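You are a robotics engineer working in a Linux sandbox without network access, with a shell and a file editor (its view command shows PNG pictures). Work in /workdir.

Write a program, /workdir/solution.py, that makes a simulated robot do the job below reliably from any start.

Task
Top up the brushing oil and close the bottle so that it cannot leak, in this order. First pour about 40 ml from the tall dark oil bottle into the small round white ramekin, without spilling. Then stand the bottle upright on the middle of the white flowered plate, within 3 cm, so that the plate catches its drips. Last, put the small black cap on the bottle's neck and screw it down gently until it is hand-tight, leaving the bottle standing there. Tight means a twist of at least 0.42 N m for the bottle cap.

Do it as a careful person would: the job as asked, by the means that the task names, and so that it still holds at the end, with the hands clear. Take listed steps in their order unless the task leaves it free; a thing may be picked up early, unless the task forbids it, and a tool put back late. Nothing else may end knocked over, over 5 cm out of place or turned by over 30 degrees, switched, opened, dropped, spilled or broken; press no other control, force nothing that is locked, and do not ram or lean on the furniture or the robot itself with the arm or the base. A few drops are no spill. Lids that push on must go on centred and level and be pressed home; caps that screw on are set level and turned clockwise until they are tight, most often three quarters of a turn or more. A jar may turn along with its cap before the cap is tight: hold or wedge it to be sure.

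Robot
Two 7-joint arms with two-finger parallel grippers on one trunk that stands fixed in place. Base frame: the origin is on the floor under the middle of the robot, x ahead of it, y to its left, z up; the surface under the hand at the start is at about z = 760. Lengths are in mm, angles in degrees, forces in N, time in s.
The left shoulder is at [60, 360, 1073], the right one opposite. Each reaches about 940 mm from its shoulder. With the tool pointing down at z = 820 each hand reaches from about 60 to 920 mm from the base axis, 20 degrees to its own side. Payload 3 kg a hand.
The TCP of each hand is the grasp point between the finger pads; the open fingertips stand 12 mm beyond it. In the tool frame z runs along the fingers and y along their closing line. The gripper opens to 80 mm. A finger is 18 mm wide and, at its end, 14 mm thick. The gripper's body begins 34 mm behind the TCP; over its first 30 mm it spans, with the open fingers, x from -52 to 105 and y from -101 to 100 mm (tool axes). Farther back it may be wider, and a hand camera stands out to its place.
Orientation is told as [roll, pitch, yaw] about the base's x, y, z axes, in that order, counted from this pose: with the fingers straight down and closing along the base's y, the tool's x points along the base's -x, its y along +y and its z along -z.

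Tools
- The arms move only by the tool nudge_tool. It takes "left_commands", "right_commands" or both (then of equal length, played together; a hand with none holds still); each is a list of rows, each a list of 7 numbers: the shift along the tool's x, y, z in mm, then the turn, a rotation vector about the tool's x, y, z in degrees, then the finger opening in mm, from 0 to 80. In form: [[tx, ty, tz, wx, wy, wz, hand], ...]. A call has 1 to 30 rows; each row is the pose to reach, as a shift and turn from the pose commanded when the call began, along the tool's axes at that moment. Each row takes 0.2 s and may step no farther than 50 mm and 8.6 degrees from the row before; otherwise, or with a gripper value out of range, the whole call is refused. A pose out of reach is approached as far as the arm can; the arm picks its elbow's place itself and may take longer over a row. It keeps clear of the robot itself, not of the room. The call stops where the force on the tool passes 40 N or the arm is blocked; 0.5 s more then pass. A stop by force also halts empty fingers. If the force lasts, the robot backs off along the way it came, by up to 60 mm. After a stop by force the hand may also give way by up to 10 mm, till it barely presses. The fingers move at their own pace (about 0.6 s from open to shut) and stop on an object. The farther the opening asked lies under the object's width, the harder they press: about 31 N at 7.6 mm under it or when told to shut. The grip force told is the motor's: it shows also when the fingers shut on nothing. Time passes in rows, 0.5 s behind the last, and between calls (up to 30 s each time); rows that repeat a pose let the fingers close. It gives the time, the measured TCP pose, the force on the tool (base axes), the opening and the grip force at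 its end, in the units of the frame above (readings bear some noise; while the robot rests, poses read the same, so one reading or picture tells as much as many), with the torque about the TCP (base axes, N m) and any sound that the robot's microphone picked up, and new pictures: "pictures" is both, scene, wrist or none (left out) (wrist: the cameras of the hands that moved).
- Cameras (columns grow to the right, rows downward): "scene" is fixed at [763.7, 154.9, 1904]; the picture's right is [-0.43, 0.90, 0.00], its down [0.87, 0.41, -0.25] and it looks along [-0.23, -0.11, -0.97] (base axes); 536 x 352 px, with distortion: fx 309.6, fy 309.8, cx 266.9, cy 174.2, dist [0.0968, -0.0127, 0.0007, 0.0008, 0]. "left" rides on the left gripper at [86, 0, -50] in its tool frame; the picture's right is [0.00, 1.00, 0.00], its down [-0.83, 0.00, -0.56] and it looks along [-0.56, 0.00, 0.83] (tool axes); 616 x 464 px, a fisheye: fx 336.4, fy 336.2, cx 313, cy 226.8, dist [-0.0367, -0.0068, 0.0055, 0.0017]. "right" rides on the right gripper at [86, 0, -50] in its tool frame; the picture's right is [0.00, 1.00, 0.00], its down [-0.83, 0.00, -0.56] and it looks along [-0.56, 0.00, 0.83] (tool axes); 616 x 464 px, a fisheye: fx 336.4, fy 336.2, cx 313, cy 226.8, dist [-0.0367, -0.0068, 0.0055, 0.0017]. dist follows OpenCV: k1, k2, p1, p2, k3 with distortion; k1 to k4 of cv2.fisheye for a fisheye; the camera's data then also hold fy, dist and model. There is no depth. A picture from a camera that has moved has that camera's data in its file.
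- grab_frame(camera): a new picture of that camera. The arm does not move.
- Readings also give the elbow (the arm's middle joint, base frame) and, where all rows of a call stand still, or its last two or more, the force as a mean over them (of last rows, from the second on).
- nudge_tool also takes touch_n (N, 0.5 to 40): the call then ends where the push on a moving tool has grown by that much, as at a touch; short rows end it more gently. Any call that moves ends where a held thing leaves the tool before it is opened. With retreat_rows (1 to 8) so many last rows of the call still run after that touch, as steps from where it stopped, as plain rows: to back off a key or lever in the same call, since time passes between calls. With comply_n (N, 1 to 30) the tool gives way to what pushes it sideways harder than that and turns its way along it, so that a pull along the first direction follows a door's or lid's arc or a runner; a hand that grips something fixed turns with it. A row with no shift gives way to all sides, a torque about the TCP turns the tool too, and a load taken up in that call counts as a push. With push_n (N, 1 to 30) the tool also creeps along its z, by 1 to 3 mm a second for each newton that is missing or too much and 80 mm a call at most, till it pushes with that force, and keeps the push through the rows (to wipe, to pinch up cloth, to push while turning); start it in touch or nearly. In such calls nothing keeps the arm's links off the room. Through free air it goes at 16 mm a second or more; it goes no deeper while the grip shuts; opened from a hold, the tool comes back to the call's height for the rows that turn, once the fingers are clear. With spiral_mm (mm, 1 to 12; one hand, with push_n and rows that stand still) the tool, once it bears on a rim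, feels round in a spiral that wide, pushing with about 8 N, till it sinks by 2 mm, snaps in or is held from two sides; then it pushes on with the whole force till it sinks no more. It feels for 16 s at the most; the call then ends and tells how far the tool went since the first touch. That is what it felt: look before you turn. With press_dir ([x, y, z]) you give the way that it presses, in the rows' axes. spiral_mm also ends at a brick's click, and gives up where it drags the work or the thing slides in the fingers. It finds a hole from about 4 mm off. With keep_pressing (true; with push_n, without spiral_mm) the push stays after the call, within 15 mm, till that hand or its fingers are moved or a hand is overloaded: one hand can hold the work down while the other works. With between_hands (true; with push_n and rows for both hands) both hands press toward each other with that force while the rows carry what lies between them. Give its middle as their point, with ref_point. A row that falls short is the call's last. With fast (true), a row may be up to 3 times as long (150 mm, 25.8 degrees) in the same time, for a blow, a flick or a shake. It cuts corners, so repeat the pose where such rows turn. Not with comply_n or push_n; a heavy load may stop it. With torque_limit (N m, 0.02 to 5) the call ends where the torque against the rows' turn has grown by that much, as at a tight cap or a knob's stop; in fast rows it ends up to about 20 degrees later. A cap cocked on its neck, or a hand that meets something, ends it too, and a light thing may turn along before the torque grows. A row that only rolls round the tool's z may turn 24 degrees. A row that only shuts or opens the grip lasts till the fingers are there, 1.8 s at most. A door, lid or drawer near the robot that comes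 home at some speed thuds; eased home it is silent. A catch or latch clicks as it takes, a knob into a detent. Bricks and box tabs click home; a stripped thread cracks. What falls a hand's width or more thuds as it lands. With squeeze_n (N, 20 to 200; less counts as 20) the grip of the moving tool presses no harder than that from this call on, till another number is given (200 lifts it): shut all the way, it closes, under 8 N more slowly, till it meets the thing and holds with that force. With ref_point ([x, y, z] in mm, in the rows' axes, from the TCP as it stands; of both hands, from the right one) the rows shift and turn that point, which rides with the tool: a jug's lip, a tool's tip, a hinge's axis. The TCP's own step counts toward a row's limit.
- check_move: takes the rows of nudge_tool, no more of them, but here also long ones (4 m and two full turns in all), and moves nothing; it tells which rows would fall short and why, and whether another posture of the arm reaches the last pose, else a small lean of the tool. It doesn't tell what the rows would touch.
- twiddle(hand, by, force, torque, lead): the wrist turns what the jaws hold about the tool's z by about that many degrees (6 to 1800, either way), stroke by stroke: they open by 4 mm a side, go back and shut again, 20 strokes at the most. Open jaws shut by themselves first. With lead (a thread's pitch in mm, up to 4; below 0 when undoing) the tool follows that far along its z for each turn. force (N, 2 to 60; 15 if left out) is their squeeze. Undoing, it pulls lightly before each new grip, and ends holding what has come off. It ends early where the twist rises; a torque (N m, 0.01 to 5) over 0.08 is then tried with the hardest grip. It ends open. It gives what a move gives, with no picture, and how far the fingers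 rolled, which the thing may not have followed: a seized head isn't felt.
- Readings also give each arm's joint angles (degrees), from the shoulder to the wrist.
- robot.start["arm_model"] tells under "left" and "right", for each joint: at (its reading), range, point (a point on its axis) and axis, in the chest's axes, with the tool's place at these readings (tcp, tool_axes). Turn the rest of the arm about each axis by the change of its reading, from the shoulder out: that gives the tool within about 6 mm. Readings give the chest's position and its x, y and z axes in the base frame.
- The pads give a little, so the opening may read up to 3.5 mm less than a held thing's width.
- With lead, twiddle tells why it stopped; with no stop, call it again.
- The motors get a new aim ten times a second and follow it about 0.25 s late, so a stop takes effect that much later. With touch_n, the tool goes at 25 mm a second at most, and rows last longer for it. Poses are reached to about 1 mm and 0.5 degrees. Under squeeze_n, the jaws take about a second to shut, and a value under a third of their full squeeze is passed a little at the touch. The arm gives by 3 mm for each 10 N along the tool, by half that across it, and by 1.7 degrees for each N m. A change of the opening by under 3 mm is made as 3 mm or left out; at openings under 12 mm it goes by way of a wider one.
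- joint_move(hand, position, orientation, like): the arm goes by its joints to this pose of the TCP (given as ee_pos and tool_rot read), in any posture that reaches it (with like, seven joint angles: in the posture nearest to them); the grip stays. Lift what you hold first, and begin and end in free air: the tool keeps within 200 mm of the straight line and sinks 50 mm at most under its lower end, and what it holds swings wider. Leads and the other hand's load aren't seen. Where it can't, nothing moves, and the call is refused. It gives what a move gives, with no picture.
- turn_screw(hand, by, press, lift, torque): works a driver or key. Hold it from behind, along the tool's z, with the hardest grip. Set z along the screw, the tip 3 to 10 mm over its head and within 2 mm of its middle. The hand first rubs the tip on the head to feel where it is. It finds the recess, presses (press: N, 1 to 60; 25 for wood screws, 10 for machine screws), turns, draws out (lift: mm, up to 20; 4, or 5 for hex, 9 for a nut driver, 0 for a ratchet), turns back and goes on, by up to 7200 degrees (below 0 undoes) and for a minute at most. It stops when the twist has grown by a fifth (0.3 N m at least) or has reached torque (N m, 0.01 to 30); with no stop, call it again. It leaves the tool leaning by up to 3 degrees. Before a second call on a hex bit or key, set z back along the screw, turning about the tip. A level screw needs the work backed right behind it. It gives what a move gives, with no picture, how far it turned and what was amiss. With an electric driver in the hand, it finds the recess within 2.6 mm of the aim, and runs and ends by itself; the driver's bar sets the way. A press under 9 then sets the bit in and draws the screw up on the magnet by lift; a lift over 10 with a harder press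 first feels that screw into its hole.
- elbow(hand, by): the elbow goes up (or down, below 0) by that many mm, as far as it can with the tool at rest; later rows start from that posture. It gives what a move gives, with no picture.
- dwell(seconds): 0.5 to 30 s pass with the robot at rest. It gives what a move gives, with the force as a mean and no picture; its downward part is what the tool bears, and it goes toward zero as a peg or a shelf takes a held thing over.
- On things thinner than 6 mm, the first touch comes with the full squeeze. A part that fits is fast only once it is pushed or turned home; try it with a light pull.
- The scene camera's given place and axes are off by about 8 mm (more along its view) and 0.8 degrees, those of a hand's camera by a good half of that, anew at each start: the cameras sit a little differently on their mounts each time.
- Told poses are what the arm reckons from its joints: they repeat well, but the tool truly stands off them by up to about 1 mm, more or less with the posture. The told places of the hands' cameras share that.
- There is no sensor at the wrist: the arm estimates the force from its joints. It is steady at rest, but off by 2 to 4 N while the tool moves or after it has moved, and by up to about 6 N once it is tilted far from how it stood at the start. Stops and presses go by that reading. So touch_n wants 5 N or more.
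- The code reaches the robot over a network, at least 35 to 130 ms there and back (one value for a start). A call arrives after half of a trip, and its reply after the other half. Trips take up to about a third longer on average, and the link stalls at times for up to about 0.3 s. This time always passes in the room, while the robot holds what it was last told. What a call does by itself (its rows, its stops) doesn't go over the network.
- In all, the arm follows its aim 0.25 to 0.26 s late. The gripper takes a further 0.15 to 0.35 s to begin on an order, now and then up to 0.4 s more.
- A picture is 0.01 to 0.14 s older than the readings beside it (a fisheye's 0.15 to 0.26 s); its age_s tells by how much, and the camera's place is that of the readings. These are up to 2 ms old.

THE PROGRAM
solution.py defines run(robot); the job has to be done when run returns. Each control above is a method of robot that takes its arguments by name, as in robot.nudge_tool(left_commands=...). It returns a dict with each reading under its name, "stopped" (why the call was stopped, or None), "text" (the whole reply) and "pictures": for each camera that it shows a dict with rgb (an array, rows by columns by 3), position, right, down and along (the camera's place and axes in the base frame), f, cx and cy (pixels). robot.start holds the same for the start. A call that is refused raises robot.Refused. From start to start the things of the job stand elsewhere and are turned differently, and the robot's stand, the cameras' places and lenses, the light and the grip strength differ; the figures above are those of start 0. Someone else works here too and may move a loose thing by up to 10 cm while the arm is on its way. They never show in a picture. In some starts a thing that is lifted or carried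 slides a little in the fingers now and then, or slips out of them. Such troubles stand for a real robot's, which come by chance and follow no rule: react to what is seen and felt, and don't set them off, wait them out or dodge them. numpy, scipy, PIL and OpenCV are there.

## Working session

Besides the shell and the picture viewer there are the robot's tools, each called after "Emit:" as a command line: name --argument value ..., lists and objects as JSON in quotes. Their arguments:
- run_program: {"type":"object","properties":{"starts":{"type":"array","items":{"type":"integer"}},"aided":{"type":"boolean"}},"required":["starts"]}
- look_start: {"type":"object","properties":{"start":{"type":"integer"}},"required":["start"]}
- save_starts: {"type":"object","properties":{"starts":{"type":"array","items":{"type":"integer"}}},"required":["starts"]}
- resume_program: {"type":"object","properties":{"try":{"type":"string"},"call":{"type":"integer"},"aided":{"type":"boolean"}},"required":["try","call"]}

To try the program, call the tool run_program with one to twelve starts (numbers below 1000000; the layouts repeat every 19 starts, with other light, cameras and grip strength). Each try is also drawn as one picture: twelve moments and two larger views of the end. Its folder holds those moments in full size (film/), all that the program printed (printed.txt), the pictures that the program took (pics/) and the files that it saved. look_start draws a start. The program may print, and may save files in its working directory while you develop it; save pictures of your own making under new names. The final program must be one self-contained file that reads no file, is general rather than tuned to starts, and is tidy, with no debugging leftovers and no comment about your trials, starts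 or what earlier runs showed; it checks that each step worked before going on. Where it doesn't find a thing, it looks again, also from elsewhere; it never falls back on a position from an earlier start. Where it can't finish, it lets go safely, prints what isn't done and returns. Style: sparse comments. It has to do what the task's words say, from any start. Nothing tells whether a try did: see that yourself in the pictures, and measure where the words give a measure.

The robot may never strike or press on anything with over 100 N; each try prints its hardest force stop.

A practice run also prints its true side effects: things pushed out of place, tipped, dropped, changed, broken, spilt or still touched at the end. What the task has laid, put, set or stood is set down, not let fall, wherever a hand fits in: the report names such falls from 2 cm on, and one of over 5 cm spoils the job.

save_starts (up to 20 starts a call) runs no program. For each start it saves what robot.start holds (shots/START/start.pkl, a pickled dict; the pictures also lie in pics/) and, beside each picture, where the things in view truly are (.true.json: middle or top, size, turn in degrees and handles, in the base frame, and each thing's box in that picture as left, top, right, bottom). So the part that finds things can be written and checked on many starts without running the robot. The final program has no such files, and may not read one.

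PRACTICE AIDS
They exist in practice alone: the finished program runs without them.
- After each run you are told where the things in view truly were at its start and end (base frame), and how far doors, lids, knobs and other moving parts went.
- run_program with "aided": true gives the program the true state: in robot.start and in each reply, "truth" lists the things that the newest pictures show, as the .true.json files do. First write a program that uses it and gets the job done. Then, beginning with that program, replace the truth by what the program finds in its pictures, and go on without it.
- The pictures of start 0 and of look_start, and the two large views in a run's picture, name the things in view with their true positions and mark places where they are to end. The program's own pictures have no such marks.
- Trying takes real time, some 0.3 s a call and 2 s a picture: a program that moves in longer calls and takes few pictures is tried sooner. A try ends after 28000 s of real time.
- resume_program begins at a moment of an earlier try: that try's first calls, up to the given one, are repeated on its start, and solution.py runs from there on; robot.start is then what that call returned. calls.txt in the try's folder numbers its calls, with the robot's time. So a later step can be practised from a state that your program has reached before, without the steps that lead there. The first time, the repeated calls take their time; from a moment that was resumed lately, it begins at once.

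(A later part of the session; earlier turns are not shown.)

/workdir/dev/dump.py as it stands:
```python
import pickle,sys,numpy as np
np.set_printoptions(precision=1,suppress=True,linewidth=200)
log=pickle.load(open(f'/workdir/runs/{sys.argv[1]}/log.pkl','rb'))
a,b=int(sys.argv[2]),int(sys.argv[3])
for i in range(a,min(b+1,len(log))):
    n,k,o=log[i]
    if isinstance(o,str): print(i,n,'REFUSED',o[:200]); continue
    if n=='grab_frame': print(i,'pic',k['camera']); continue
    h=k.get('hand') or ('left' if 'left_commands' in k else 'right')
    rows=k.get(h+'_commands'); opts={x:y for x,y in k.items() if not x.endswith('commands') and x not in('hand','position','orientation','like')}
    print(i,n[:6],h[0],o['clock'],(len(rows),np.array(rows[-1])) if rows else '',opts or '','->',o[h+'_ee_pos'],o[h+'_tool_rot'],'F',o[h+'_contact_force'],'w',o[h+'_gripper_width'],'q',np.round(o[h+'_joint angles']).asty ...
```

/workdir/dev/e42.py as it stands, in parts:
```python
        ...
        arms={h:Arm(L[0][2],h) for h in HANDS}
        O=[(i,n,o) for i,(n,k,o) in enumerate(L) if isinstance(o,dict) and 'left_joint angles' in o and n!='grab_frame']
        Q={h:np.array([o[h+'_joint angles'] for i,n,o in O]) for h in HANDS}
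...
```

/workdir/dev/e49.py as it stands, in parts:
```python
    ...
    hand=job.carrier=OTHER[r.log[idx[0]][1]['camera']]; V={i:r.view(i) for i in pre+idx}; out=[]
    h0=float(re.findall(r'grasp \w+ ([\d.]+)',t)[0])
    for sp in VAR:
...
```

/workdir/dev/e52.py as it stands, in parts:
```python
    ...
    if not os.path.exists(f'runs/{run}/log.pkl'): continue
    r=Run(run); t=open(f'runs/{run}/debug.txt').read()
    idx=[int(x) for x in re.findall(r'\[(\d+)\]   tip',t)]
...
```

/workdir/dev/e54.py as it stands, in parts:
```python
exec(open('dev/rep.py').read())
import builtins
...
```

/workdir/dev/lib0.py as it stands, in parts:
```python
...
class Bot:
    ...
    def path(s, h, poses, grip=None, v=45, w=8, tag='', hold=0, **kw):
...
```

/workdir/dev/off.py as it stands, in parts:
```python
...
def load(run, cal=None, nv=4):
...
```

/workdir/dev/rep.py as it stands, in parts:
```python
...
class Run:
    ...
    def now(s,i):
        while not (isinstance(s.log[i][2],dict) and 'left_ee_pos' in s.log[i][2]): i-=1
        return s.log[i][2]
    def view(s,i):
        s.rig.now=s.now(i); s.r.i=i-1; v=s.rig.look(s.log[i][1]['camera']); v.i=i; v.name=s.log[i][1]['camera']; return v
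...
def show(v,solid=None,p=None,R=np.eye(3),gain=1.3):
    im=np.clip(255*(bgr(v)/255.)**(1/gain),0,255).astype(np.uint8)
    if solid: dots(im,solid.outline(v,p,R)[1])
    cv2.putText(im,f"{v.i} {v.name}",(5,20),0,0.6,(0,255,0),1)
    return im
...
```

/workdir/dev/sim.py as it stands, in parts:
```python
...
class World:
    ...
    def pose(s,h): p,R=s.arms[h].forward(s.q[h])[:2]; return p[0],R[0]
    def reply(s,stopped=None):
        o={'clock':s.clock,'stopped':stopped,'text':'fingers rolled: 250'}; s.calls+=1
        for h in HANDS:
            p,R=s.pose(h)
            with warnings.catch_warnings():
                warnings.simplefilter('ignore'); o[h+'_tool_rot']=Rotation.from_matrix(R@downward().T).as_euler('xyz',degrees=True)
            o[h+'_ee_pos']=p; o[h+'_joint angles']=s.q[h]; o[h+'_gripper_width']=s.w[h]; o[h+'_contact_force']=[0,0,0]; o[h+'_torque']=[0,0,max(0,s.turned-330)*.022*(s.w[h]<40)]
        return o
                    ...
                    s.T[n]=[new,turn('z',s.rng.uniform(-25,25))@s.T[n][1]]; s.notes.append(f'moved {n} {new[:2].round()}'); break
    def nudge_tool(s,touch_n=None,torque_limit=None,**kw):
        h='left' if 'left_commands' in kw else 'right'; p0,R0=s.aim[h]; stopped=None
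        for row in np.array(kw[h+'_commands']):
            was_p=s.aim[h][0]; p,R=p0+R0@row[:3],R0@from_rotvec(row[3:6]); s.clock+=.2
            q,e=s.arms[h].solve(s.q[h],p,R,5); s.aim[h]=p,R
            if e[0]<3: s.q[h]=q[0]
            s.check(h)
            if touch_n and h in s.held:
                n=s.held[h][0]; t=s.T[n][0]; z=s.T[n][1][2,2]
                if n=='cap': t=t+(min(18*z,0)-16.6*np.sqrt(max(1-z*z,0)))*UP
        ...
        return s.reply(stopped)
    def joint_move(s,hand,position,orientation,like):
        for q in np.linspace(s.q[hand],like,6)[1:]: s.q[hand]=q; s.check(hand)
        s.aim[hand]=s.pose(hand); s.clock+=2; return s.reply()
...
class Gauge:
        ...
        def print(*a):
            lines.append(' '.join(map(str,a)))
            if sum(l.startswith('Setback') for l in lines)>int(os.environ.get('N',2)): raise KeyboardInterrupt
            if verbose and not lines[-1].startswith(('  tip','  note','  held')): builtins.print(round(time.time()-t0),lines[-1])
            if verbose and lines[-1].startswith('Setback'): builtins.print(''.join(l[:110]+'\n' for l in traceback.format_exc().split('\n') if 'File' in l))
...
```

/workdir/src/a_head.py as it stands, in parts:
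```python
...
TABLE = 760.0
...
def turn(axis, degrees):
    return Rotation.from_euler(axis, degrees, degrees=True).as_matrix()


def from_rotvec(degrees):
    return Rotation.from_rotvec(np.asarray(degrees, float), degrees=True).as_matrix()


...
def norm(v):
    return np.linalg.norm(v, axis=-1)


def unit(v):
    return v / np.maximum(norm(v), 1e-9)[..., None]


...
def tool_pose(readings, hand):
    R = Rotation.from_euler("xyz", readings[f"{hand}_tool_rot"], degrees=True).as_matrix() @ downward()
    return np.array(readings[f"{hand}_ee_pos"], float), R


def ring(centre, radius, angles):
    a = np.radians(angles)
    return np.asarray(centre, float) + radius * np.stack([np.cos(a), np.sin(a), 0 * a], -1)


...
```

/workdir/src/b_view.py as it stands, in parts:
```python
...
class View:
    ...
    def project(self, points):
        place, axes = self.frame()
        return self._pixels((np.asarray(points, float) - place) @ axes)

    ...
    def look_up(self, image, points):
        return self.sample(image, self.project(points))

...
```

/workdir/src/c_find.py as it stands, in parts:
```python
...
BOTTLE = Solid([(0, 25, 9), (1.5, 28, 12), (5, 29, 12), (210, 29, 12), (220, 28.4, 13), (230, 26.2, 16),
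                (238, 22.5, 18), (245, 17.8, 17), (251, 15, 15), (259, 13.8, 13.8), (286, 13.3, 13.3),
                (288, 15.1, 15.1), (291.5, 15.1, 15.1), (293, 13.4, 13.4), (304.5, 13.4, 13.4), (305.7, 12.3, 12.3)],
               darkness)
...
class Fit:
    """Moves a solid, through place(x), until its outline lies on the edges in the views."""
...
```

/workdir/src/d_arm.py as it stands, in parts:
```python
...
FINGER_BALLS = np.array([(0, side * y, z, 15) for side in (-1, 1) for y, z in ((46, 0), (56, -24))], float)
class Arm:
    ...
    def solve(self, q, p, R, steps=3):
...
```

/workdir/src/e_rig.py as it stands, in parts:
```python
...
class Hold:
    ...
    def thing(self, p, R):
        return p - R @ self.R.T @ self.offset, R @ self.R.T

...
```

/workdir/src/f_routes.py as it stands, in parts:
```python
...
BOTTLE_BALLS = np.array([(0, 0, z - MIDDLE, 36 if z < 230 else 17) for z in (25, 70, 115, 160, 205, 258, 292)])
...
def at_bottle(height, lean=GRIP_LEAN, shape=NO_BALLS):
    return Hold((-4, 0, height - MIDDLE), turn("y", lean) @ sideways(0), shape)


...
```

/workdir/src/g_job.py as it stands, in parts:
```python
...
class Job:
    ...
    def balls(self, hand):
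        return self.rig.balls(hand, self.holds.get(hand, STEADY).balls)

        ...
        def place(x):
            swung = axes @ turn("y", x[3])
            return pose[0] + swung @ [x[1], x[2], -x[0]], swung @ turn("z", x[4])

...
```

View /workdir/runs/031_start164/film.png

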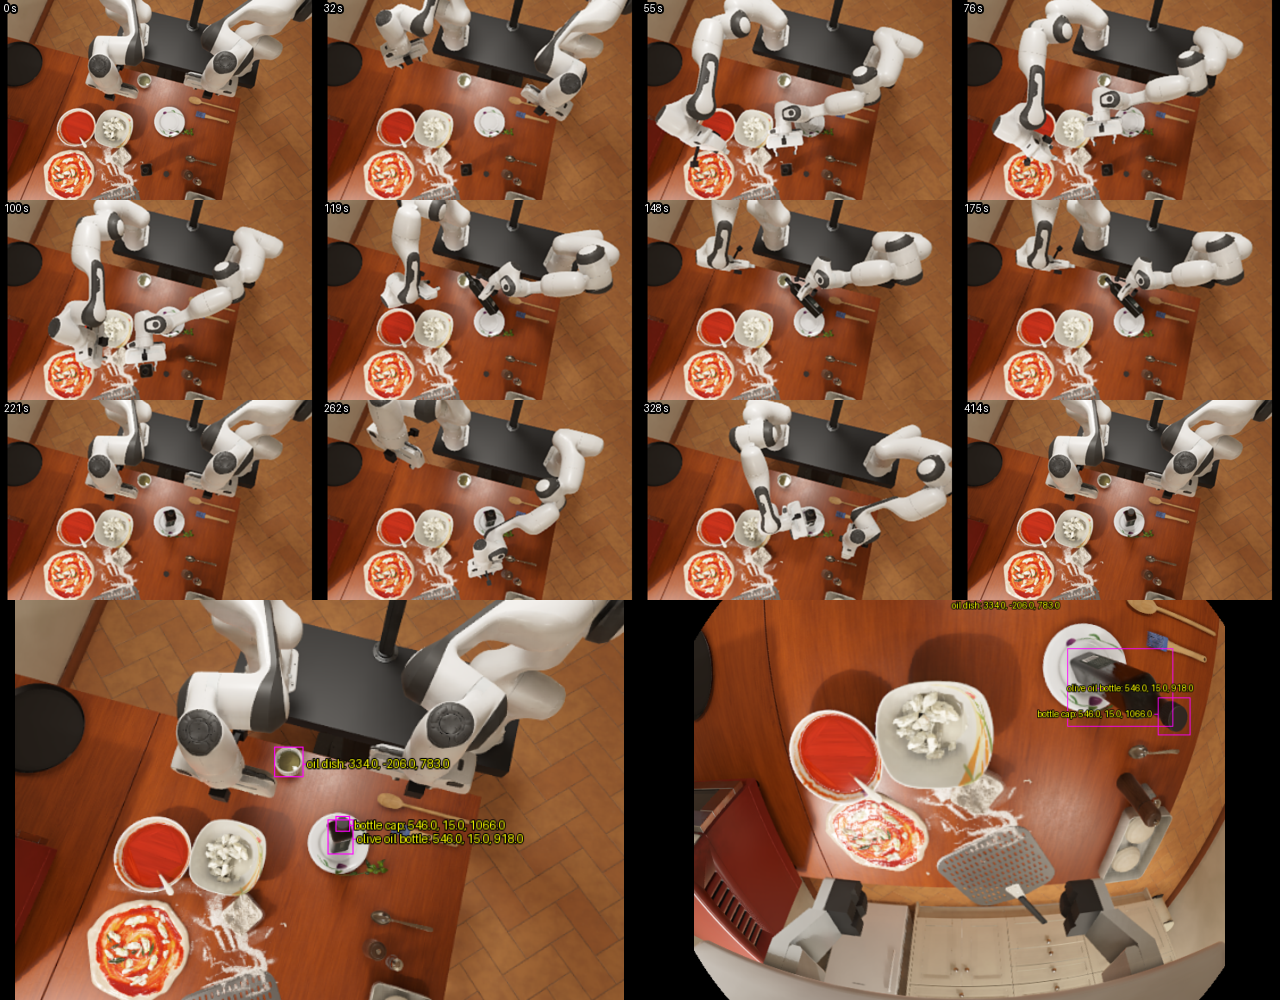

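```bash
cd /workdir && cat > dev/e55.py <<'EOF'
exec(open('dev/rep.py').read())
import builtins; print=lambda *a:None
r=Run(sys.argv[1]); c=np.array(eval(sys.argv[2]),float); ims=[]
g=c+np.stack(np.meshgrid(np.arange(-100,100,1.),np.arange(-100,100,1.),[0],indexing='ij'),-1)[:,:,0]
last=-99
for i,(n,k,o) in enumerate(r.log):
    if n=='grab_frame' and (i-last>int(sys.argv[3]) or i in eval(sys.argv[4])):
        v=r.view(i); ch=[v.look_up(v.rgb[...,j],g) for j in (2,1,0)]
        if ch[0][1].mean()>0.8:
            im=np.clip(np.dstack([x[0] for x in ch])*1.2,0,255).astype(np.uint8).copy(); cv2.putText(im,f"{i}{v.name[0]} {r.now(i)['clock']:.0f}s",(3,14),0,0.5,(255,255,0),1); ims.append(im); last=i
ims=ims[:28]; ims+=[0*ims[0]]*(-len(ims)%7)
cv2.imwrite('/tmp/e55.png',np.vstack([np.hstack(ims[i:i+7]) for i in range(0,len(ims),7)]))
EOF
export OMP_NUM_THREADS=1 OPENBLAS_NUM_THREADS=1; python3 dev/e55.py 031_start164 "(575,120,780)" 9 "(180,182,187,75,77,79)"; python3 dev/dump.py 031_start162 186 196 | cut -c1-260
```

```text
186 joint_ r 209.0   -> [404.8, -26.3, 1162.4] [-18.6, 32.5, 71.8] F [-0.4, -0.7, 0.3] w 79.9 q [ 38   0  18 106 -27 100 -20] 
187 joint_ r 210.5   -> [278.0, 54.0, 1098.9] [-1.5, 40.2, 100.6] F [0.2, 0.8, 2.1] w 79.9 q [ 62   6  10 106 -21 103 -27] 
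188 joint_ r 211.9   -> [357.1, 69.5, 1124.8] [-6.7, 62.5, 116.1] F [0.7, -1.4, 1.6] w 79.9 q [ 72  15   2  99 -47 109 -44] 
189 joint_ r 213.3   -> [392.7, 118.3, 1192.5] [-0.7, 89.8, 134.6] F [0.5, 0.1, 1.3] w 79.9 q [ 85  24 -10  92 -72 116 -61] 
190 pic left
191 pic right
192 nudge_ r 215.2 (10, array([-159.5,   -1.1,    1.1,   -0.1,    0.2,   -0. ,   80. ]))  -> [393.6, 116.9, 1129.7] [74.7, 90.0, -150.0] F [2.3, -0.2, 4.5] w 79.9 q [ 84  28  -9  95 -69 114 -55] 
193 joint_move REFUSED it found no way there; nothing moved
194 joint_ r 218.3   -> [424.8, -7.1, 1164.4] [-32.2, 57.2, 85.0] F [0.1, -0.1, 0.8] w 79.9 q [ 63   6   1 107 -51 105 -35] 
195 joint_ r 220.2   -> [537.0, -207.7, 1162.5] [-19.3, 27.5, 45.6] F [-0.5, 0.6, 0.6] w 79.9 q [ 43   0 -14 105 -26  95 -19] 
196 joint_ r 221.5   -> [529.5, -270.5, 1193.6] [-10.2, 11.6, 24.3] F [-2.4, 1.0, 0.3] w 79.9 q [ 21  -9  -5 110 -12  90  -8] 
```

View /tmp/e55.png

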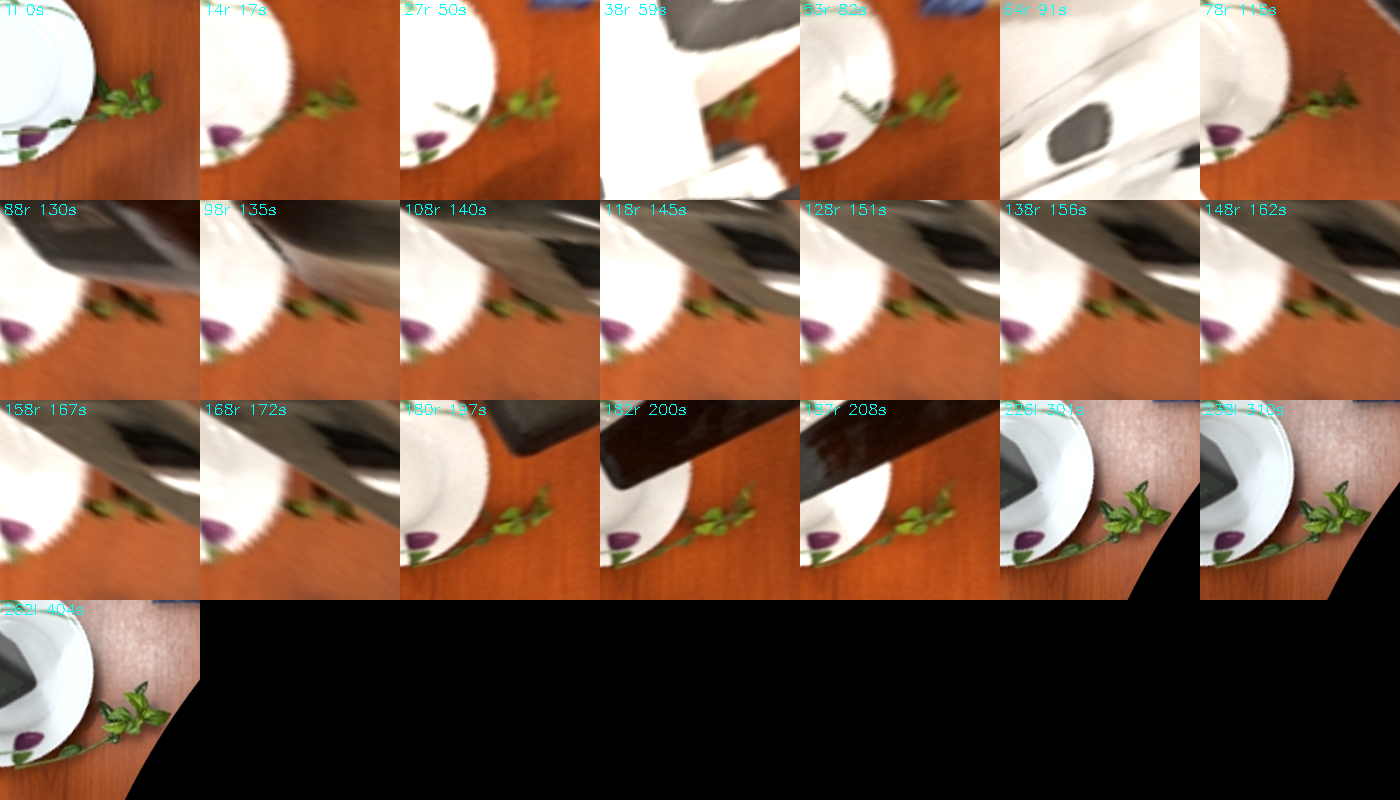

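```bash
cd /workdir && cat > dev/e56.py <<'EOF'
exec(open('dev/rep.py').read())
r=Run('031_start164'); c=np.array([575,120,780.])
obs={1:(133,3),27:(103,35),53:(93,42)}
A=np.zeros((3,3));b=np.zeros(3)
for i,(row,col) in obs.items():
    v=r.view(i); d=unit(c+[row-100,col-100,0]-v.place); M=np.eye(3)-np.outer(d,d); A+=M; b+=M@v.place; print(i,v.place)
tip=np.linalg.solve(A,b); print('tip',tip)
for i in (1,14,27,53,78):
    v=r.view(i); d=tip-v.place; q=v.place+d*(780-v.place[2])/d[2]; print(i,(q-c+100)[:2])
ims=[]
for f in sorted(glob.glob('runs/031_start164/film/*.png'))[:12]:
    im=cv2.imread(f); h,w=im.shape[:2]; s=w/536
    x,y=int(305*s),int(217*s); im=cv2.resize(im[y-int(45*s):y+int(45*s),x-int(55*s):x+int(55*s)],(330,270),interpolation=cv2.INTER_CUBIC); cv2.putText(im,os.path.basename(f),(3,14),0,0.5,(255,255,0),1); ims.append(im)
cv2.imwrite('/tmp/e56.png',np.vstack([np.hstack(ims[i:i+4]) for i in (0,4,8)]))
EOF
export OMP_NUM_THREADS=1 OPENBLAS_NUM_THREADS=1; python3 dev/e56.py; python3 dev/dump.py 031_start164 69 88 | cut -c1-200;  python3 dev/dump.py 031_start164 169 180 | cut -c1-200
```

```text
1 [ 377.87  138.06 1341.03]
27 [ 911.88 -369.45 1240.3 ]
53 [ 908.45 -364.02 1110.64]
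tip [596.79  28.57 807.14]
1 [132.92   3.  ]
14 [139.67  46.81]
27 [102.05  33.51]
53 [93.92 43.68]
78 [139.48  54.57]
69 pic right
70 joint_ r 99.9   -> [802.9, -231.1, 1131.2] [-18.7, -27.2, 117.6] F [0.9, -3.9, 1.5] w 80.0 q [ -15   36   27   67   16   72 -111] 
71 joint_ r 101.4   -> [749.9, -208.1, 1166.0] [-0.9, -22.0, 87.6] F [1.0, -2.4, 3.2] w 80.0 q [ -9  26  22  74  12  76 -80] 
72 joint_ r 103.0   -> [693.3, -202.6, 1203.2] [6.1, -11.5, 59.4] F [0.6, -2.1, 1.2] w 80.0 q [ -5  16  18  80   8  81 -48] 
73 joint_ r 104.5   -> [633.1, -210.7, 1241.1] [4.9, -3.0, 30.1] F [0.4, -1.7, 2.1] w 80.0 q [ -2   6  16  87   4  86 -17] 
74 joint_ r 106.0   -> [570.1, -231.2, 1276.1] [0.0, 0.0, 0.1] F [-0.3, -2.3, 1.4] w 80.0 q [ 7 -5  6 94  1 91 14] 
75 nudge_ l 112.7 (30, array([ -57.7, -121.3, -401.5,  -85.1,   -2.3,   63.2,    0. ]))  -> [422.8, -62.1, 1006.5] [-35.2, 37.3, 69.9] F [-2.0, -4.9, -7.8] w 58.0 q [ -42   36   83  134 -119   10 -138
76 nudge_ l 113.9 (3, array([ 4.4, 13.7, -3.2, -1.6,  2. ,  3.3,  0. ]))  -> [409.1, -63.5, 1005.4] [-36.3, 36.9, 65.2] F [-1.7, -2.7, -7.6] w 58.0 q [ -42   37   83  135 -121    8 -139] 
77 joint_ r 116.4   -> [462.5, -345.2, 959.5] [41.5, 46.8, 10.4] F [1.5, -4.2, 3.5] w 80.0 q [-10  16  -1 119  25  99 -12] 
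78 pic right
79 nudge_ l 118.9 (8, array([-75.3,  58.6,  78.1,   1.7, -13.5,  11.4,   0. ]))  -> [408.9, -61.8, 881.8] [-39.0, 18.6, 64.0] F [-0.6, -4.9, -5.4] w 58.0 q [ -25   42   68  135 -131   28 -142] 
80 pic right
81 joint_ r 121.0   -> [475.1, -310.4, 962.4] [48.0, 22.3, 45.7] F [1.0, -1.3, 1.0] w 80.0 q [ -3  16   1 117  18  97 -44] 
82 joint_ r 123.3   -> [489.1, -270.7, 970.2] [44.5, 1.0, 79.6] F [0.7, -1.2, -1.1] w 80.0 q [  3  15   3 114  10  94 -76] 
83 joint_ r 124.9   -> [501.3, -224.2, 981.7] [35.2, -14.8, 118.1] F [0.1, -3.2, 1.9] w 80.0 q [  11   14    4  112    4   92 -108] 
84 pic right
85 joint_ r 127.0   -> [418.6, -354.3, 1021.9] [49.2, -3.3, 93.3] F [1.8, 0.4, -0.2] w 80.0 q [  4   3  -4 123   0 103 -94] 
86 joint_ r 128.6   -> [437.6, -351.2, 981.2] [44.3, 4.1, 46.0] F [-1.4, -2.1, 1.5] w 80.0 q [ -1   2  -9 131  21  88 -63] 
87 joint_ r 130.1   -> [358.5, -402.7, 949.8] [54.5, 14.7, 9.6] F [-0.4, -0.6, 2.4] w 80.0 q [-11  -4 -18 148  32  85 -48] 
88 pic right
169 nudge_ l 175.2 (12, array([ 0.6, -0.5, -0.8, -0.8,  5.4, -4.4,  0. ]))  -> [415.4, -48.3, 852.2] [-39.4, -1.1, 66.8] F [-1.4, -2.4, -7.2] w 58.0 q [ -12   34   60  136 -117   41 -153] 
170 pic right
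171 nudge_ l 178.5 (13, array([  10. ,  -97. , -119.3,   -4.1,   27.5,  -22.7,    0. ]))  -> [409.1, -60.4, 1005.6] [-34.9, 34.4, 68.2] F [-2.8, -3.7, -7.6] w 58.0 q [ -43   32   84  136 -115    8 -14
172 joint_ r 180.2   -> [501.1, -362.4, 1080.6] [22.9, 18.3, 9.4] F [-0.5, -4.2, 2.2] w 80.0 q [ -1  -5  -6 121  16  88 -17] 
173 joint_ r 181.8   -> [569.9, -231.5, 1276.0] [0.0, 0.1, 0.0] F [0.5, -1.7, 2.6] w 80.0 q [ 8 -5  6 94  0 91 14] 
174 nudge_ l 188.4 (30, array([ -73.4, -113. ,  -12.2,   79.4,   -3. ,  -72.2,    0. ]))  -> [527.0, 3.6, 1025.0] [-2.4, 75.4, -162.9] F [-0.6, -1.1, -6.0] w 58.0 q [ -15   29   74  129 -108   91  -48
175 nudge_ l 190.1 (5, array([ 4.6, -2.7, 16.8, 10. ,  4.4, -2.6,  0. ]))  -> [542.4, 11.9, 1025.0] [0.5, 79.6, -149.7] F [0.2, 0.4, -7.9] w 58.0 q [  -6   34   68  123 -107  103  -46] 
176 joint_ r 192.0   -> [595.5, -218.9, 1235.4] [8.9, 1.0, 31.2] F [-1.3, -0.1, 2.0] w 80.0 q [  7   2   4  92   8  90 -20] 
177 joint_ r 193.6   -> [621.0, -206.7, 1196.0] [16.1, -7.7, 60.2] F [-0.4, -0.7, 0.0] w 80.0 q [  5   8   5  89  15  90 -52] 
178 joint_ r 195.2   -> [644.4, -196.9, 1156.7] [14.4, -21.8, 88.3] F [-1.6, -0.9, 2.3] w 80.0 q [  6  15   2  87  23  90 -85] 
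179 joint_ r 196.8   -> [666.7, -189.9, 1115.5] [0.0, -33.7, 120.1] F [0.8, -2.4, 1.0] w 80.0 q [   5   21    2   85   30   89 -118] 
180 pic right
```

View /tmp/e56.png

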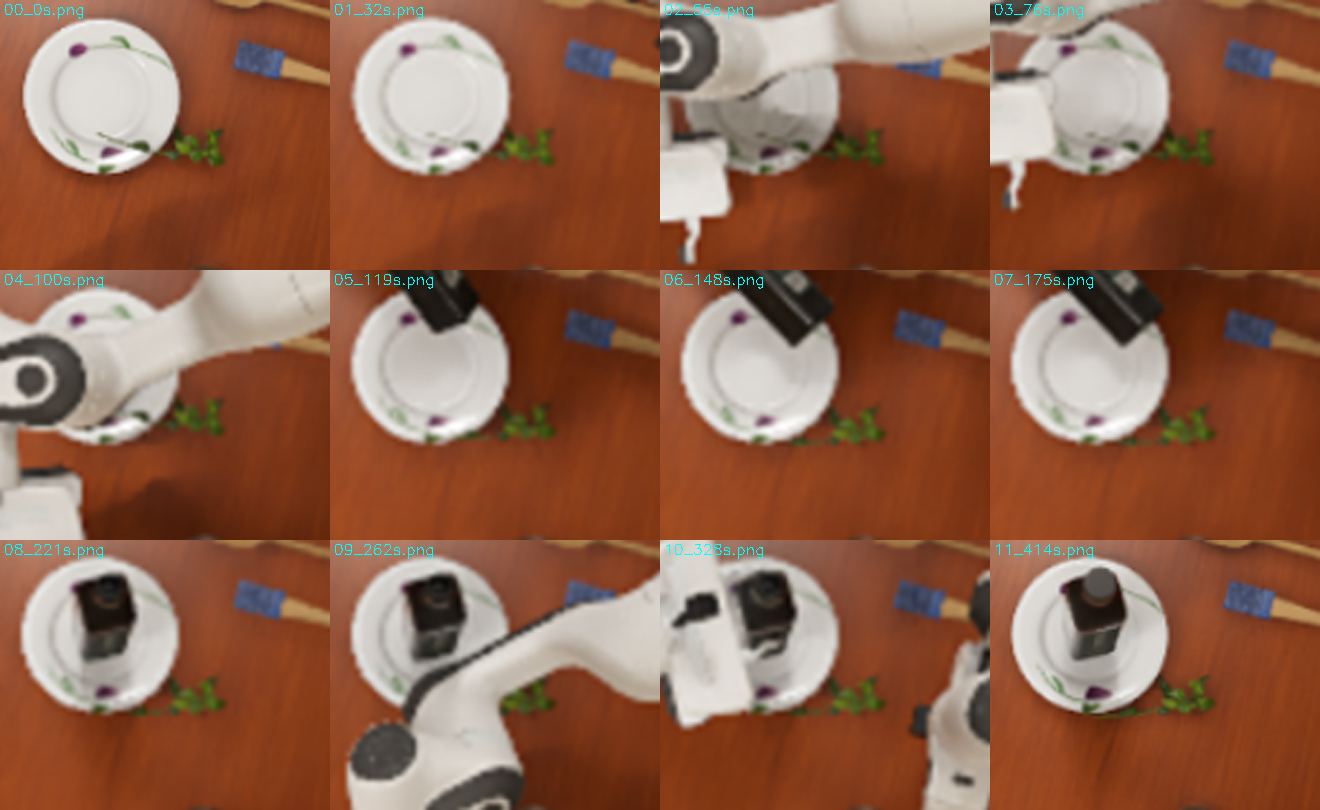

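```bash
cd /workdir && cat > dev/e57.py <<'EOF'
exec(open('dev/rep.py').read())
r=Run('031_start164'); rig=r.rig
sprig=np.c_[np.linspace([597,28,807],[572,175,775],20),np.linspace(2,20,20)]
hold=at_bottle(134,shape=BOTTLE_BALLS)
for i in list(range(25,90)):
    n,k,o=r.log[i]
    if n!='nudge_tool' or 'left_commands' not in k: continue
    b=r.now(i-1); p0,R0=tool_pose(b,'left'); q=np.array(b['left_joint angles']); best=(999,)
    for j,row in enumerate(k['left_commands']):
        q,e=rig.arms['left'].solve(q,p0+R0@row[:3],R0@from_rotvec(np.array(row[3:6])),6)
        B=rig.arms['left'].balls(q,hold.balls if i>62 or 36<i<43 else FINGER_BALLS)[0]
        g=(cdist(B[:,:3],sprig[:,:3])-sprig[:,3]).min(1)-B[:,3]
        best=min(best,(round(g.min()),j,int(g.argmin())))
    print(i,o['clock'],best,end=' | ')
ims=[]
for i in (53,69,78,80,84,88):
    v=r.view(i); c=v.project(np.array([590,90,785.])); im=cv2.getRectSubPix(show(v),(160,110),tuple(map(float,c))); im=cv2.resize(im,None,fx=2.6,fy=2.6,interpolation=cv2.INTER_CUBIC)
    for s in sprig[[0,10]]: cv2.circle(im,tuple(((v.project(s[:3])-c+[80,55])*2.6).astype(int)),5,(255,0,0),1)
    cv2.putText(im,f"{i} {r.now(i)['clock']}",(3,14),0,0.5,(255,255,0),1); ims.append(im)
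cv2.imwrite('/tmp/e57.png',np.vstack([np.hstack(ims[:3]),np.hstack(ims[3:])]))
EOF
export OMP_NUM_THREADS=1 OPENBLAS_NUM_THREADS=1; python3 dev/e57.py
```

```text
28 53.0 (147, 8, 10) | 31 55.3 (68, 4, 10) | 34 57.2 (37, 1, 10) | 37 59.2 (25, 2, 10) | 39 61.1 (26, 0, 10) | 40 63.2 (37, 0, 10) | 42 65.0 (47, 5, 10) | 43 66.8 (56, 0, 10) | 44 69.8 (59, 0, 10) | 54 85.2 (151, 7, 18) | 57 87.5 (72, 4, 10) | 60 89.3 (40, 1, 10) | 63 91.4 (26, 2, 10) | 65 93.3 (26, 0, 10) | 66 94.9 (36, 0, 10) | 68 97.5 (68, 0, 10) | 75 112.7 (95, 13, 34) | 76 113.9 (155, 0, 34) | 79 118.9 (99, 5, 34) | 
```

View /tmp/e57.png

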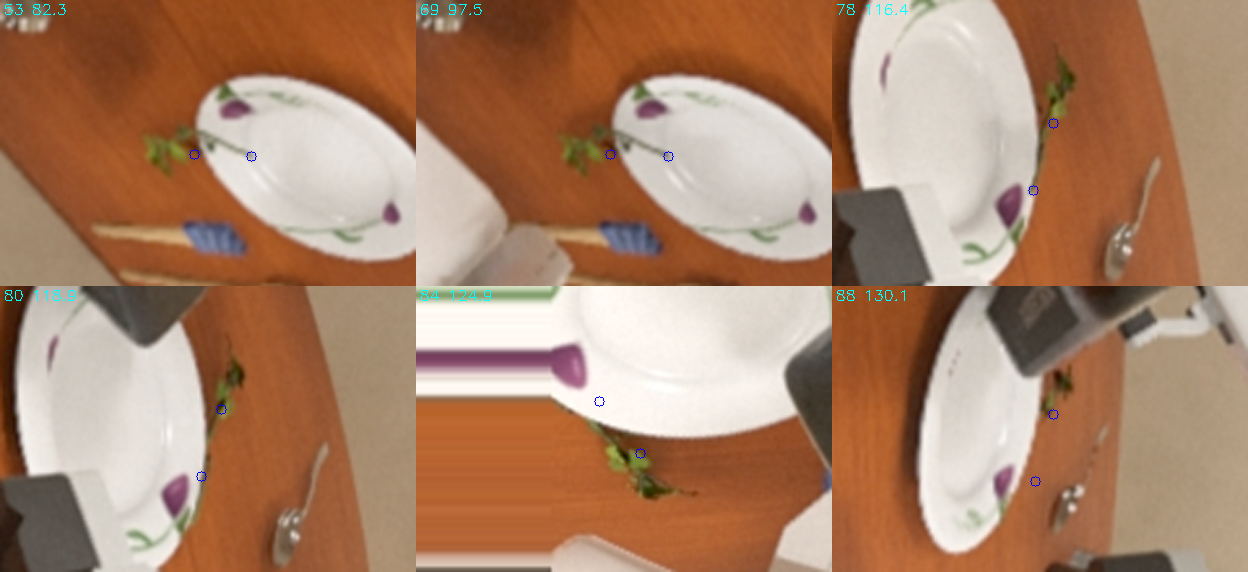

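```bash
cd /workdir && cat > dev/e58.py <<'EOF'
import glob,cv2,os,json,numpy as np
rows=[]
for d in sorted(glob.glob('runs/*_start*')):
    n=int(d.split('start')[1].split('_')[0])
    fs=sorted(glob.glob(d+'/film/*s.png'))
    if n%19!=12 or len(fs)<12: continue
    j=json.load(open(d+'/pics/000_scene.json')); v=np.array([580,80,780])-j['position']
    f=j.get('f',j.get('fx')); x=f*(v@j['right'])/(v@j['along'])+j['cx']; y=f*(v@j['down'])/(v@j['along'])+j['cy']
    ims=[]
    for g in [fs[i] for i in (0,1,2,3,4,5,11)]:
        im=cv2.imread(g); s=im.shape[1]/536; im=cv2.resize(cv2.getRectSubPix(im,(int(64*s),int(52*s)),(x*s,y*s)),(192,156),interpolation=cv2.INTER_CUBIC)
        cv2.putText(im,f"{n} {os.path.basename(g)[3:-4]}",(3,14),0,0.5,(255,255,0),1); ims.append(im)
    rows.append(np.hstack(ims))
cv2.imwrite('/tmp/e58.png',np.vstack(rows[-6:]))
EOF
python3 dev/e58.py
```

```text
Traceback (most recent call last):
  File "/workdir/dev/e58.py", line 7, in <module>
    j=json.load(open(d+'/pics/000_scene.json')); v=np.array([580,80,780])-j['position']
                ~~~~^^^^^^^^^^^^^^^^^^^^^^^^^^
FileNotFoundError: [Errno 2] No such file or directory: 'runs/013_start12/pics/000_scene.json'
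```

View /tmp/e58.png

```text
The path /tmp/e58.png does not exist. Please provide a valid path.
```

```bash
cd /workdir && sed -i "s/if n%19!=12 or len(fs)<12: continue/if n%19!=12 or len(fs)<12 or not os.path.exists(d+'\/pics\/000_scene.json'): continue/" dev/e58.py && python3 dev/e58.py; df -h /workdir | tail -1
```

```text
/dev/vda        252G   14G   68G  17% /
```

View /tmp/e58.png

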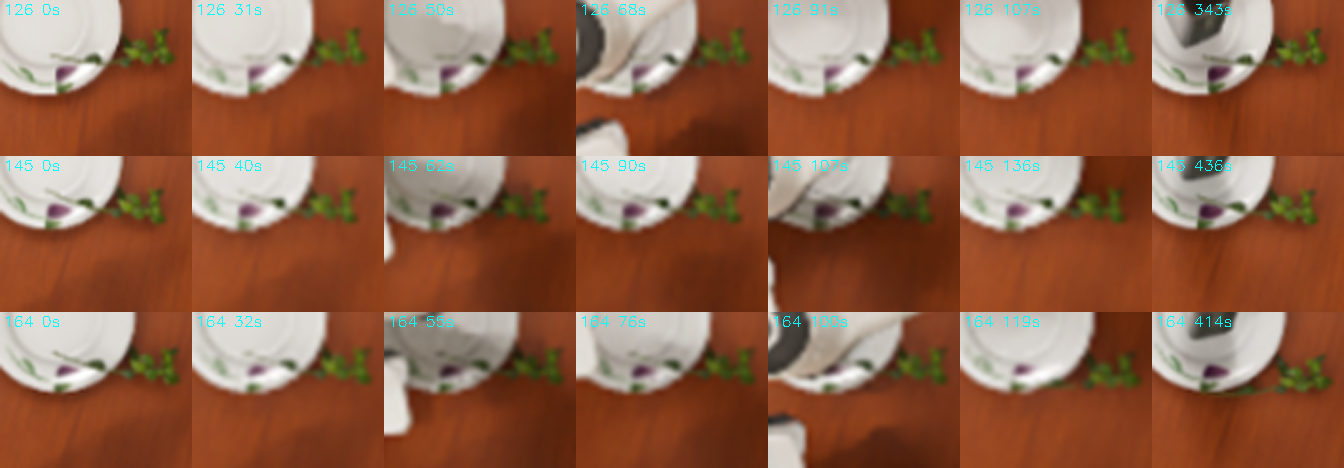

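```bash
cd /workdir && cat > dev/e59.py <<'EOF'
exec(open('dev/rep.py').read())
import builtins,re; print=lambda *a:None
for run in sys.argv[1:]:
    run=os.path.basename(run); r=Run(run); rig=r.rig; P=r.job.places['plate']; low={'arm':999,'bot':999}; t=open(f'runs/{run}/debug.txt').read()
    hold=at_bottle(float(re.findall(r'grasp \w+ ([\d.]+)',t)[0]),shape=BOTTLE_BALLS)
    for i,(n,k,o) in enumerate(r.log):
        if n not in('nudge_tool','joint_move') or isinstance(o,str): continue
        h=k.get('hand') or ('left' if 'left_commands' in k else 'right'); b=r.now(i-1); p0,R0=tool_pose(b,h); q=np.array(b[h+' angles'.replace(' ','_joint ',1)],float); Q=[]
        if n=='joint_move': Q=np.linspace(q,o[h+'_joint angles'],4)
        else:
            for row in k[h+'_commands'][::-2][::-1]: q,e=rig.arms[h].solve(q,p0+R0@row[:3],R0@from_rotvec(np.array(row[3:6])),3); Q.append(q[0])
        B=rig.arms[h].balls(np.array(Q),hold.balls); z=B[...,2]-TABLE-np.sqrt(np.maximum(B[...,3]**2-np.maximum(norm(B[...,:2]-P[:2])-109,0)**2,0)); z[norm(B[...,:2]-P[:2])>109+B[...,3]]=999
        low['arm']=min(low['arm'],z[:,:-7].min())
        if abs(o[h+'_gripper_width']-58)<3 and abs(b[h+'_gripper_width']-58)<3 and norm(B[-1,-7,:2]-P[:2])+norm(B[-1,-1,:2]-P[:2])>60: low['bot']=min(low['bot'],z[:,-7:].min())
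    builtins.print(f"L{int(run[-3:])%19}:{low['arm']:.0f}/{low['bot']:.0f}",flush=True)
EOF
export OMP_NUM_THREADS=1 OPENBLAS_NUM_THREADS=1; (timeout 570 python3 dev/e59.py runs/031_* runs/028_* > /tmp/a.txt 2>&1 & timeout 570 python3 dev/e59.py runs/029_* runs/030_* runs/026_* > /tmp/b.txt 2>&1; wait); cat /tmp/a.txt /tmp/b.txt | sort -V | tr '\n' ' '
```

```text
L0:68/999 L0:70/999 L0:76/999 L0:78/999 L1:69/999 L1:74/999 L1:86/322 L2:71/999 L2:78/119 L2:79/117 L2:79/999 L3:78/999 L3:78/999 L4:69/120 L4:69/121 L5:47/38 L5:49/36 L5:49/38 L6:53/113 L6:53/115 L6:54/116 L6:55/118 L7:69/124 L7:79/124 L8:70/999 L8:85/999 L9:24/150 L9:36/153 L9:69/151 L10:70/127 L10:70/158 L10:70/999 L10:72/162 L11:49/120 L11:71/999 L11:83/999 L11:85/125 L12:60/40 L12:61/38 L12:67/39 L13:68/121 L13:71/123 L13:75/124 L14:72/999 L14:79/999 L15:69/33 L15:80/117 L15:81/32 L16:31/139 L16:31/139 L16:34/131 L16:73/-7 L17:44/34 L17:44/37 L17:45/37 L17:93/126 L18:26/-9 L18:71/37 L18:72/225 L18:89/193 
```

```bash
cd /workdir && grep "held\|slid" runs/031_start164/debug.txt | cut -c1-130 | sed -n '1,10p;19,23p'; grep "note plate" runs/031_start164/debug.txt | cut -c1-80 | tail -n 4; cat > dev/e57.py <<'EOF'
exec(open('dev/rep.py').read())
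r=Run('031_start164'); rig=r.rig
ims=[]
for i in (78,80,88):
    v=r.view(i); c=v.project(np.array([530,60,795.])); im=cv2.getRectSubPix(show(v),(130,200),tuple(map(float,c))); im=cv2.resize(im,None,fx=3.2,fy=3.2,interpolation=cv2.INTER_CUBIC)
    for s in ring(np.array([547,19,777.]),95,range(0,360,15)): cv2.circle(im,tuple(((v.project(s)-c+[65,100])*3.2).astype(int)),1,(255,0,0),-1)
    cv2.putText(im,f"{i} {r.now(i)['clock']}",(3,14),0,0.5,(255,255,0),1); ims.append(im)
cv2.imwrite('/tmp/e57.png',np.hstack(ims))
EOF
export OMP_NUM_THREADS=1 OPENBLAS_NUM_THREADS=1; python3 dev/e57.py
```

```text
[41]   held [169.6   5.9   4.5  -0.1  -8. ] [0.86] 158
[67]   held [134.8   4.5   1.5  -0.3  -6.4] [0.9] 155
[69]   held [137.3   4.8   4.5   0.1  -3.6] [0.87] 106
[80]   held [147.    7.   -3.6  -3.8  -3. ] [0.44, 0.46, 0.46, 0.46, 0.4, 0.38, 0.18, 0.3, 0.24, 0.17] 94
[84]   held [144.6   7.   -3.6  -4.2   3. ] [0.5, 0.51, 0.47, 0.5, 0.29, 0.32, 0.15, 0.17, 0.2, 0.11] 70
[88]   held [159.6   7.   -3.6  -6.6   1.1] [0.82, 0.84, 0.84, 0.82, 0.82, 0.82, 0.85] 142
[92]   held [166.6   7.   -3.6  -0.4  -0.1] [0.58, 0.39] 91
[94]   held [170.4   7.   -3.6  -0.4   0.3] [0.57, 0.33] 87
[96]   held [173.6   7.   -3.6   0.3  -0.3] [0.53, 0.5] 76
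[98]   held [167.    7.   -3.6   1.9   2.8] [0.61, 0.36] 82
[116]   held [135.9   7.    3.6   2.5  -3. ] [0.66, 0.4] 95
[116]   slid
[118]   held [137.5   7.    3.6   0.2  -3. ] [0.57, 0.22] 81
[120]   held [136.9   7.    3.6   0.2  -3. ] [0.57, 0.25] 79
[122]   held [138.    7.    3.6   0.3  -3. ] [0.55, 0.21] 78
[14]   note plate (array([546.5,  18.3]), 1.0, 465)
[180]   note plate (array([544.5,  16.1]), 1.0, 63)
[182]   note plate (array([544.9,  17.6]), 0.87, 54)
[240]   note plate (array([545. ,  16.9]), 0.85, 53)
```

View /tmp/e57.png

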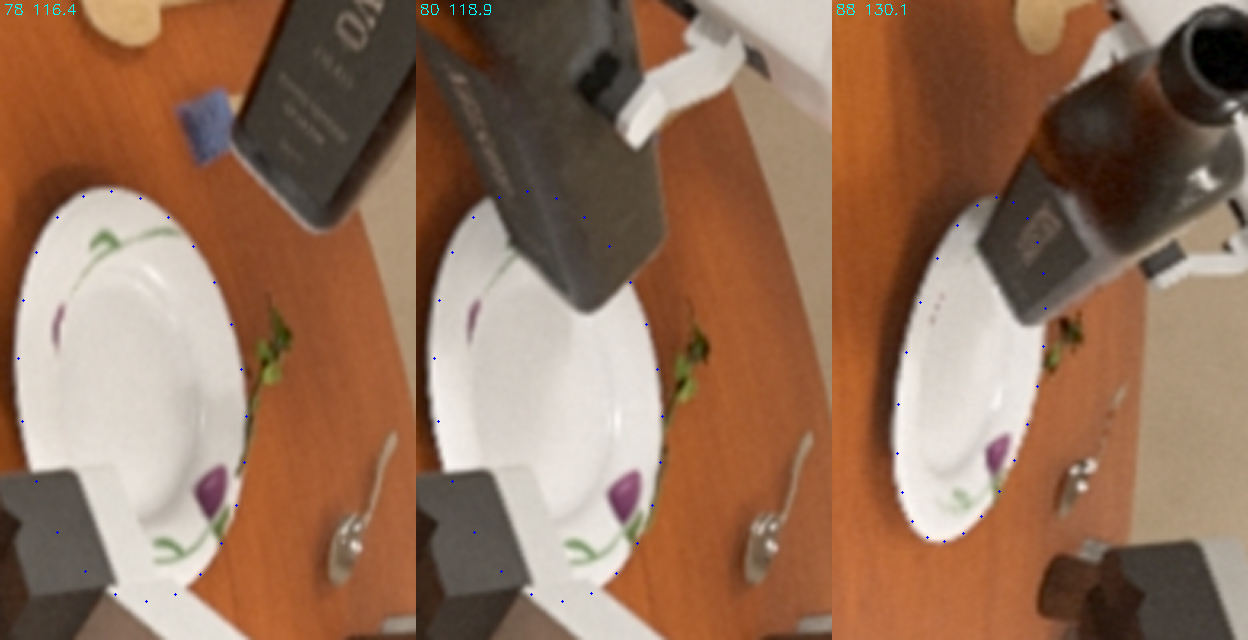

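```bash
cd /workdir && cat > dev/e60.py <<'EOF'
exec(open('dev/rep.py').read())
r=Run('031_start164'); rig=r.rig; hold=at_bottle(134); ims=[]
def fit(idx,spread=(15,10,5,6,8)):
    V=[r.view(i) for i in idx]; pose=tool_pose(r.now(idx[0]),'left'); axes=hold.thing(*pose)[1]
    def place(x):
        swung=axes@turn("y",x[3]); return pose[0]+swung@[x[1],x[2],-x[0]],swung@turn("z",x[4])
    f=max((Fit(BOTTLE,V,place,[h,a,0,s,0],spread,(12,6,3,2)) for h in (134,150,165) for a in (-10,4,18) for s in (0,-7)),key=lambda f:f.support)
    print(idx,f.x,round(f.support,2),f.count,'foot',f.p,'mouth',f.p+306*f.R[:,2]); return f,V
for idx in ([69],[78],[80,84,88],[80],[88],[92],[110],[116],[140],[168]):
    f,V=fit(idx)
    if idx[0] in (78,110,140,80) and len(idx)==1: ims.append(show(V[0],BOTTLE,f.p,f.R))
cv2.imwrite('/tmp/e60.png',np.vstack([np.hstack(ims[:2]),np.hstack(ims[2:])]))
EOF
export OMP_NUM_THREADS=1 OPENBLAS_NUM_THREADS=1; python3 dev/e60.py
```

```text
[69] [140.31   5.71   8.76   0.01  -0.2 ] 0.92 107 foot [846.95 -16.4  879.41] mouth [ 848.41  -17.19 1185.4 ]
[78] [143.4    9.53  -2.41  -5.57   4.33] 0.91 108 foot [466.35  11.21 896.69] mouth [ 345.01 -164.55 1115.83]
[80, 84, 88] [144.96  11.84  -0.9   -5.65   1.36] 0.76 405 foot [484.86  36.87 806.64] mouth [ 332.1  -187.61  947.74]
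[80] [146.12  12.35  -2.28  -6.06   2.51] 0.93 192 foot [484.87  36.84 804.3 ] mouth [ 331.33 -186.18  946.84]
[88] [157.04   8.04  -3.14  -6.54   1.72] 0.85 152 foot [487.34  47.13 800.95] mouth [ 334.05 -174.3   946.24]
[92] [146.37  12.4   -1.67  -5.87   2.1 ] 0.81 125 foot [475.51  33.49 826.68] mouth [ 336.86 -213.3   942.9 ]
[110] [151.49  13.39  -3.92  -6.14  -2.93] 0.94 131 foot [485.99  53.56 826.29] mouth [ 336.59 -208.99  875.13]
[116] [150.32  14.29  -4.39  -6.31   1.65] 0.95 138 foot [487.65  53.48 827.64] mouth [ 336.88 -210.04  865.89]
[140] [156.29  16.26  -8.4   -6.53   0.32] 0.93 154 foot [500.27  82.9  826.89] mouth [ 341.51 -178.48  837.58]
[168] [148.33  13.4   -3.34  -5.97   1.98] 0.92 153 foot [497.06  75.25 835.39] mouth [ 339.97 -187.27  841.73]
```

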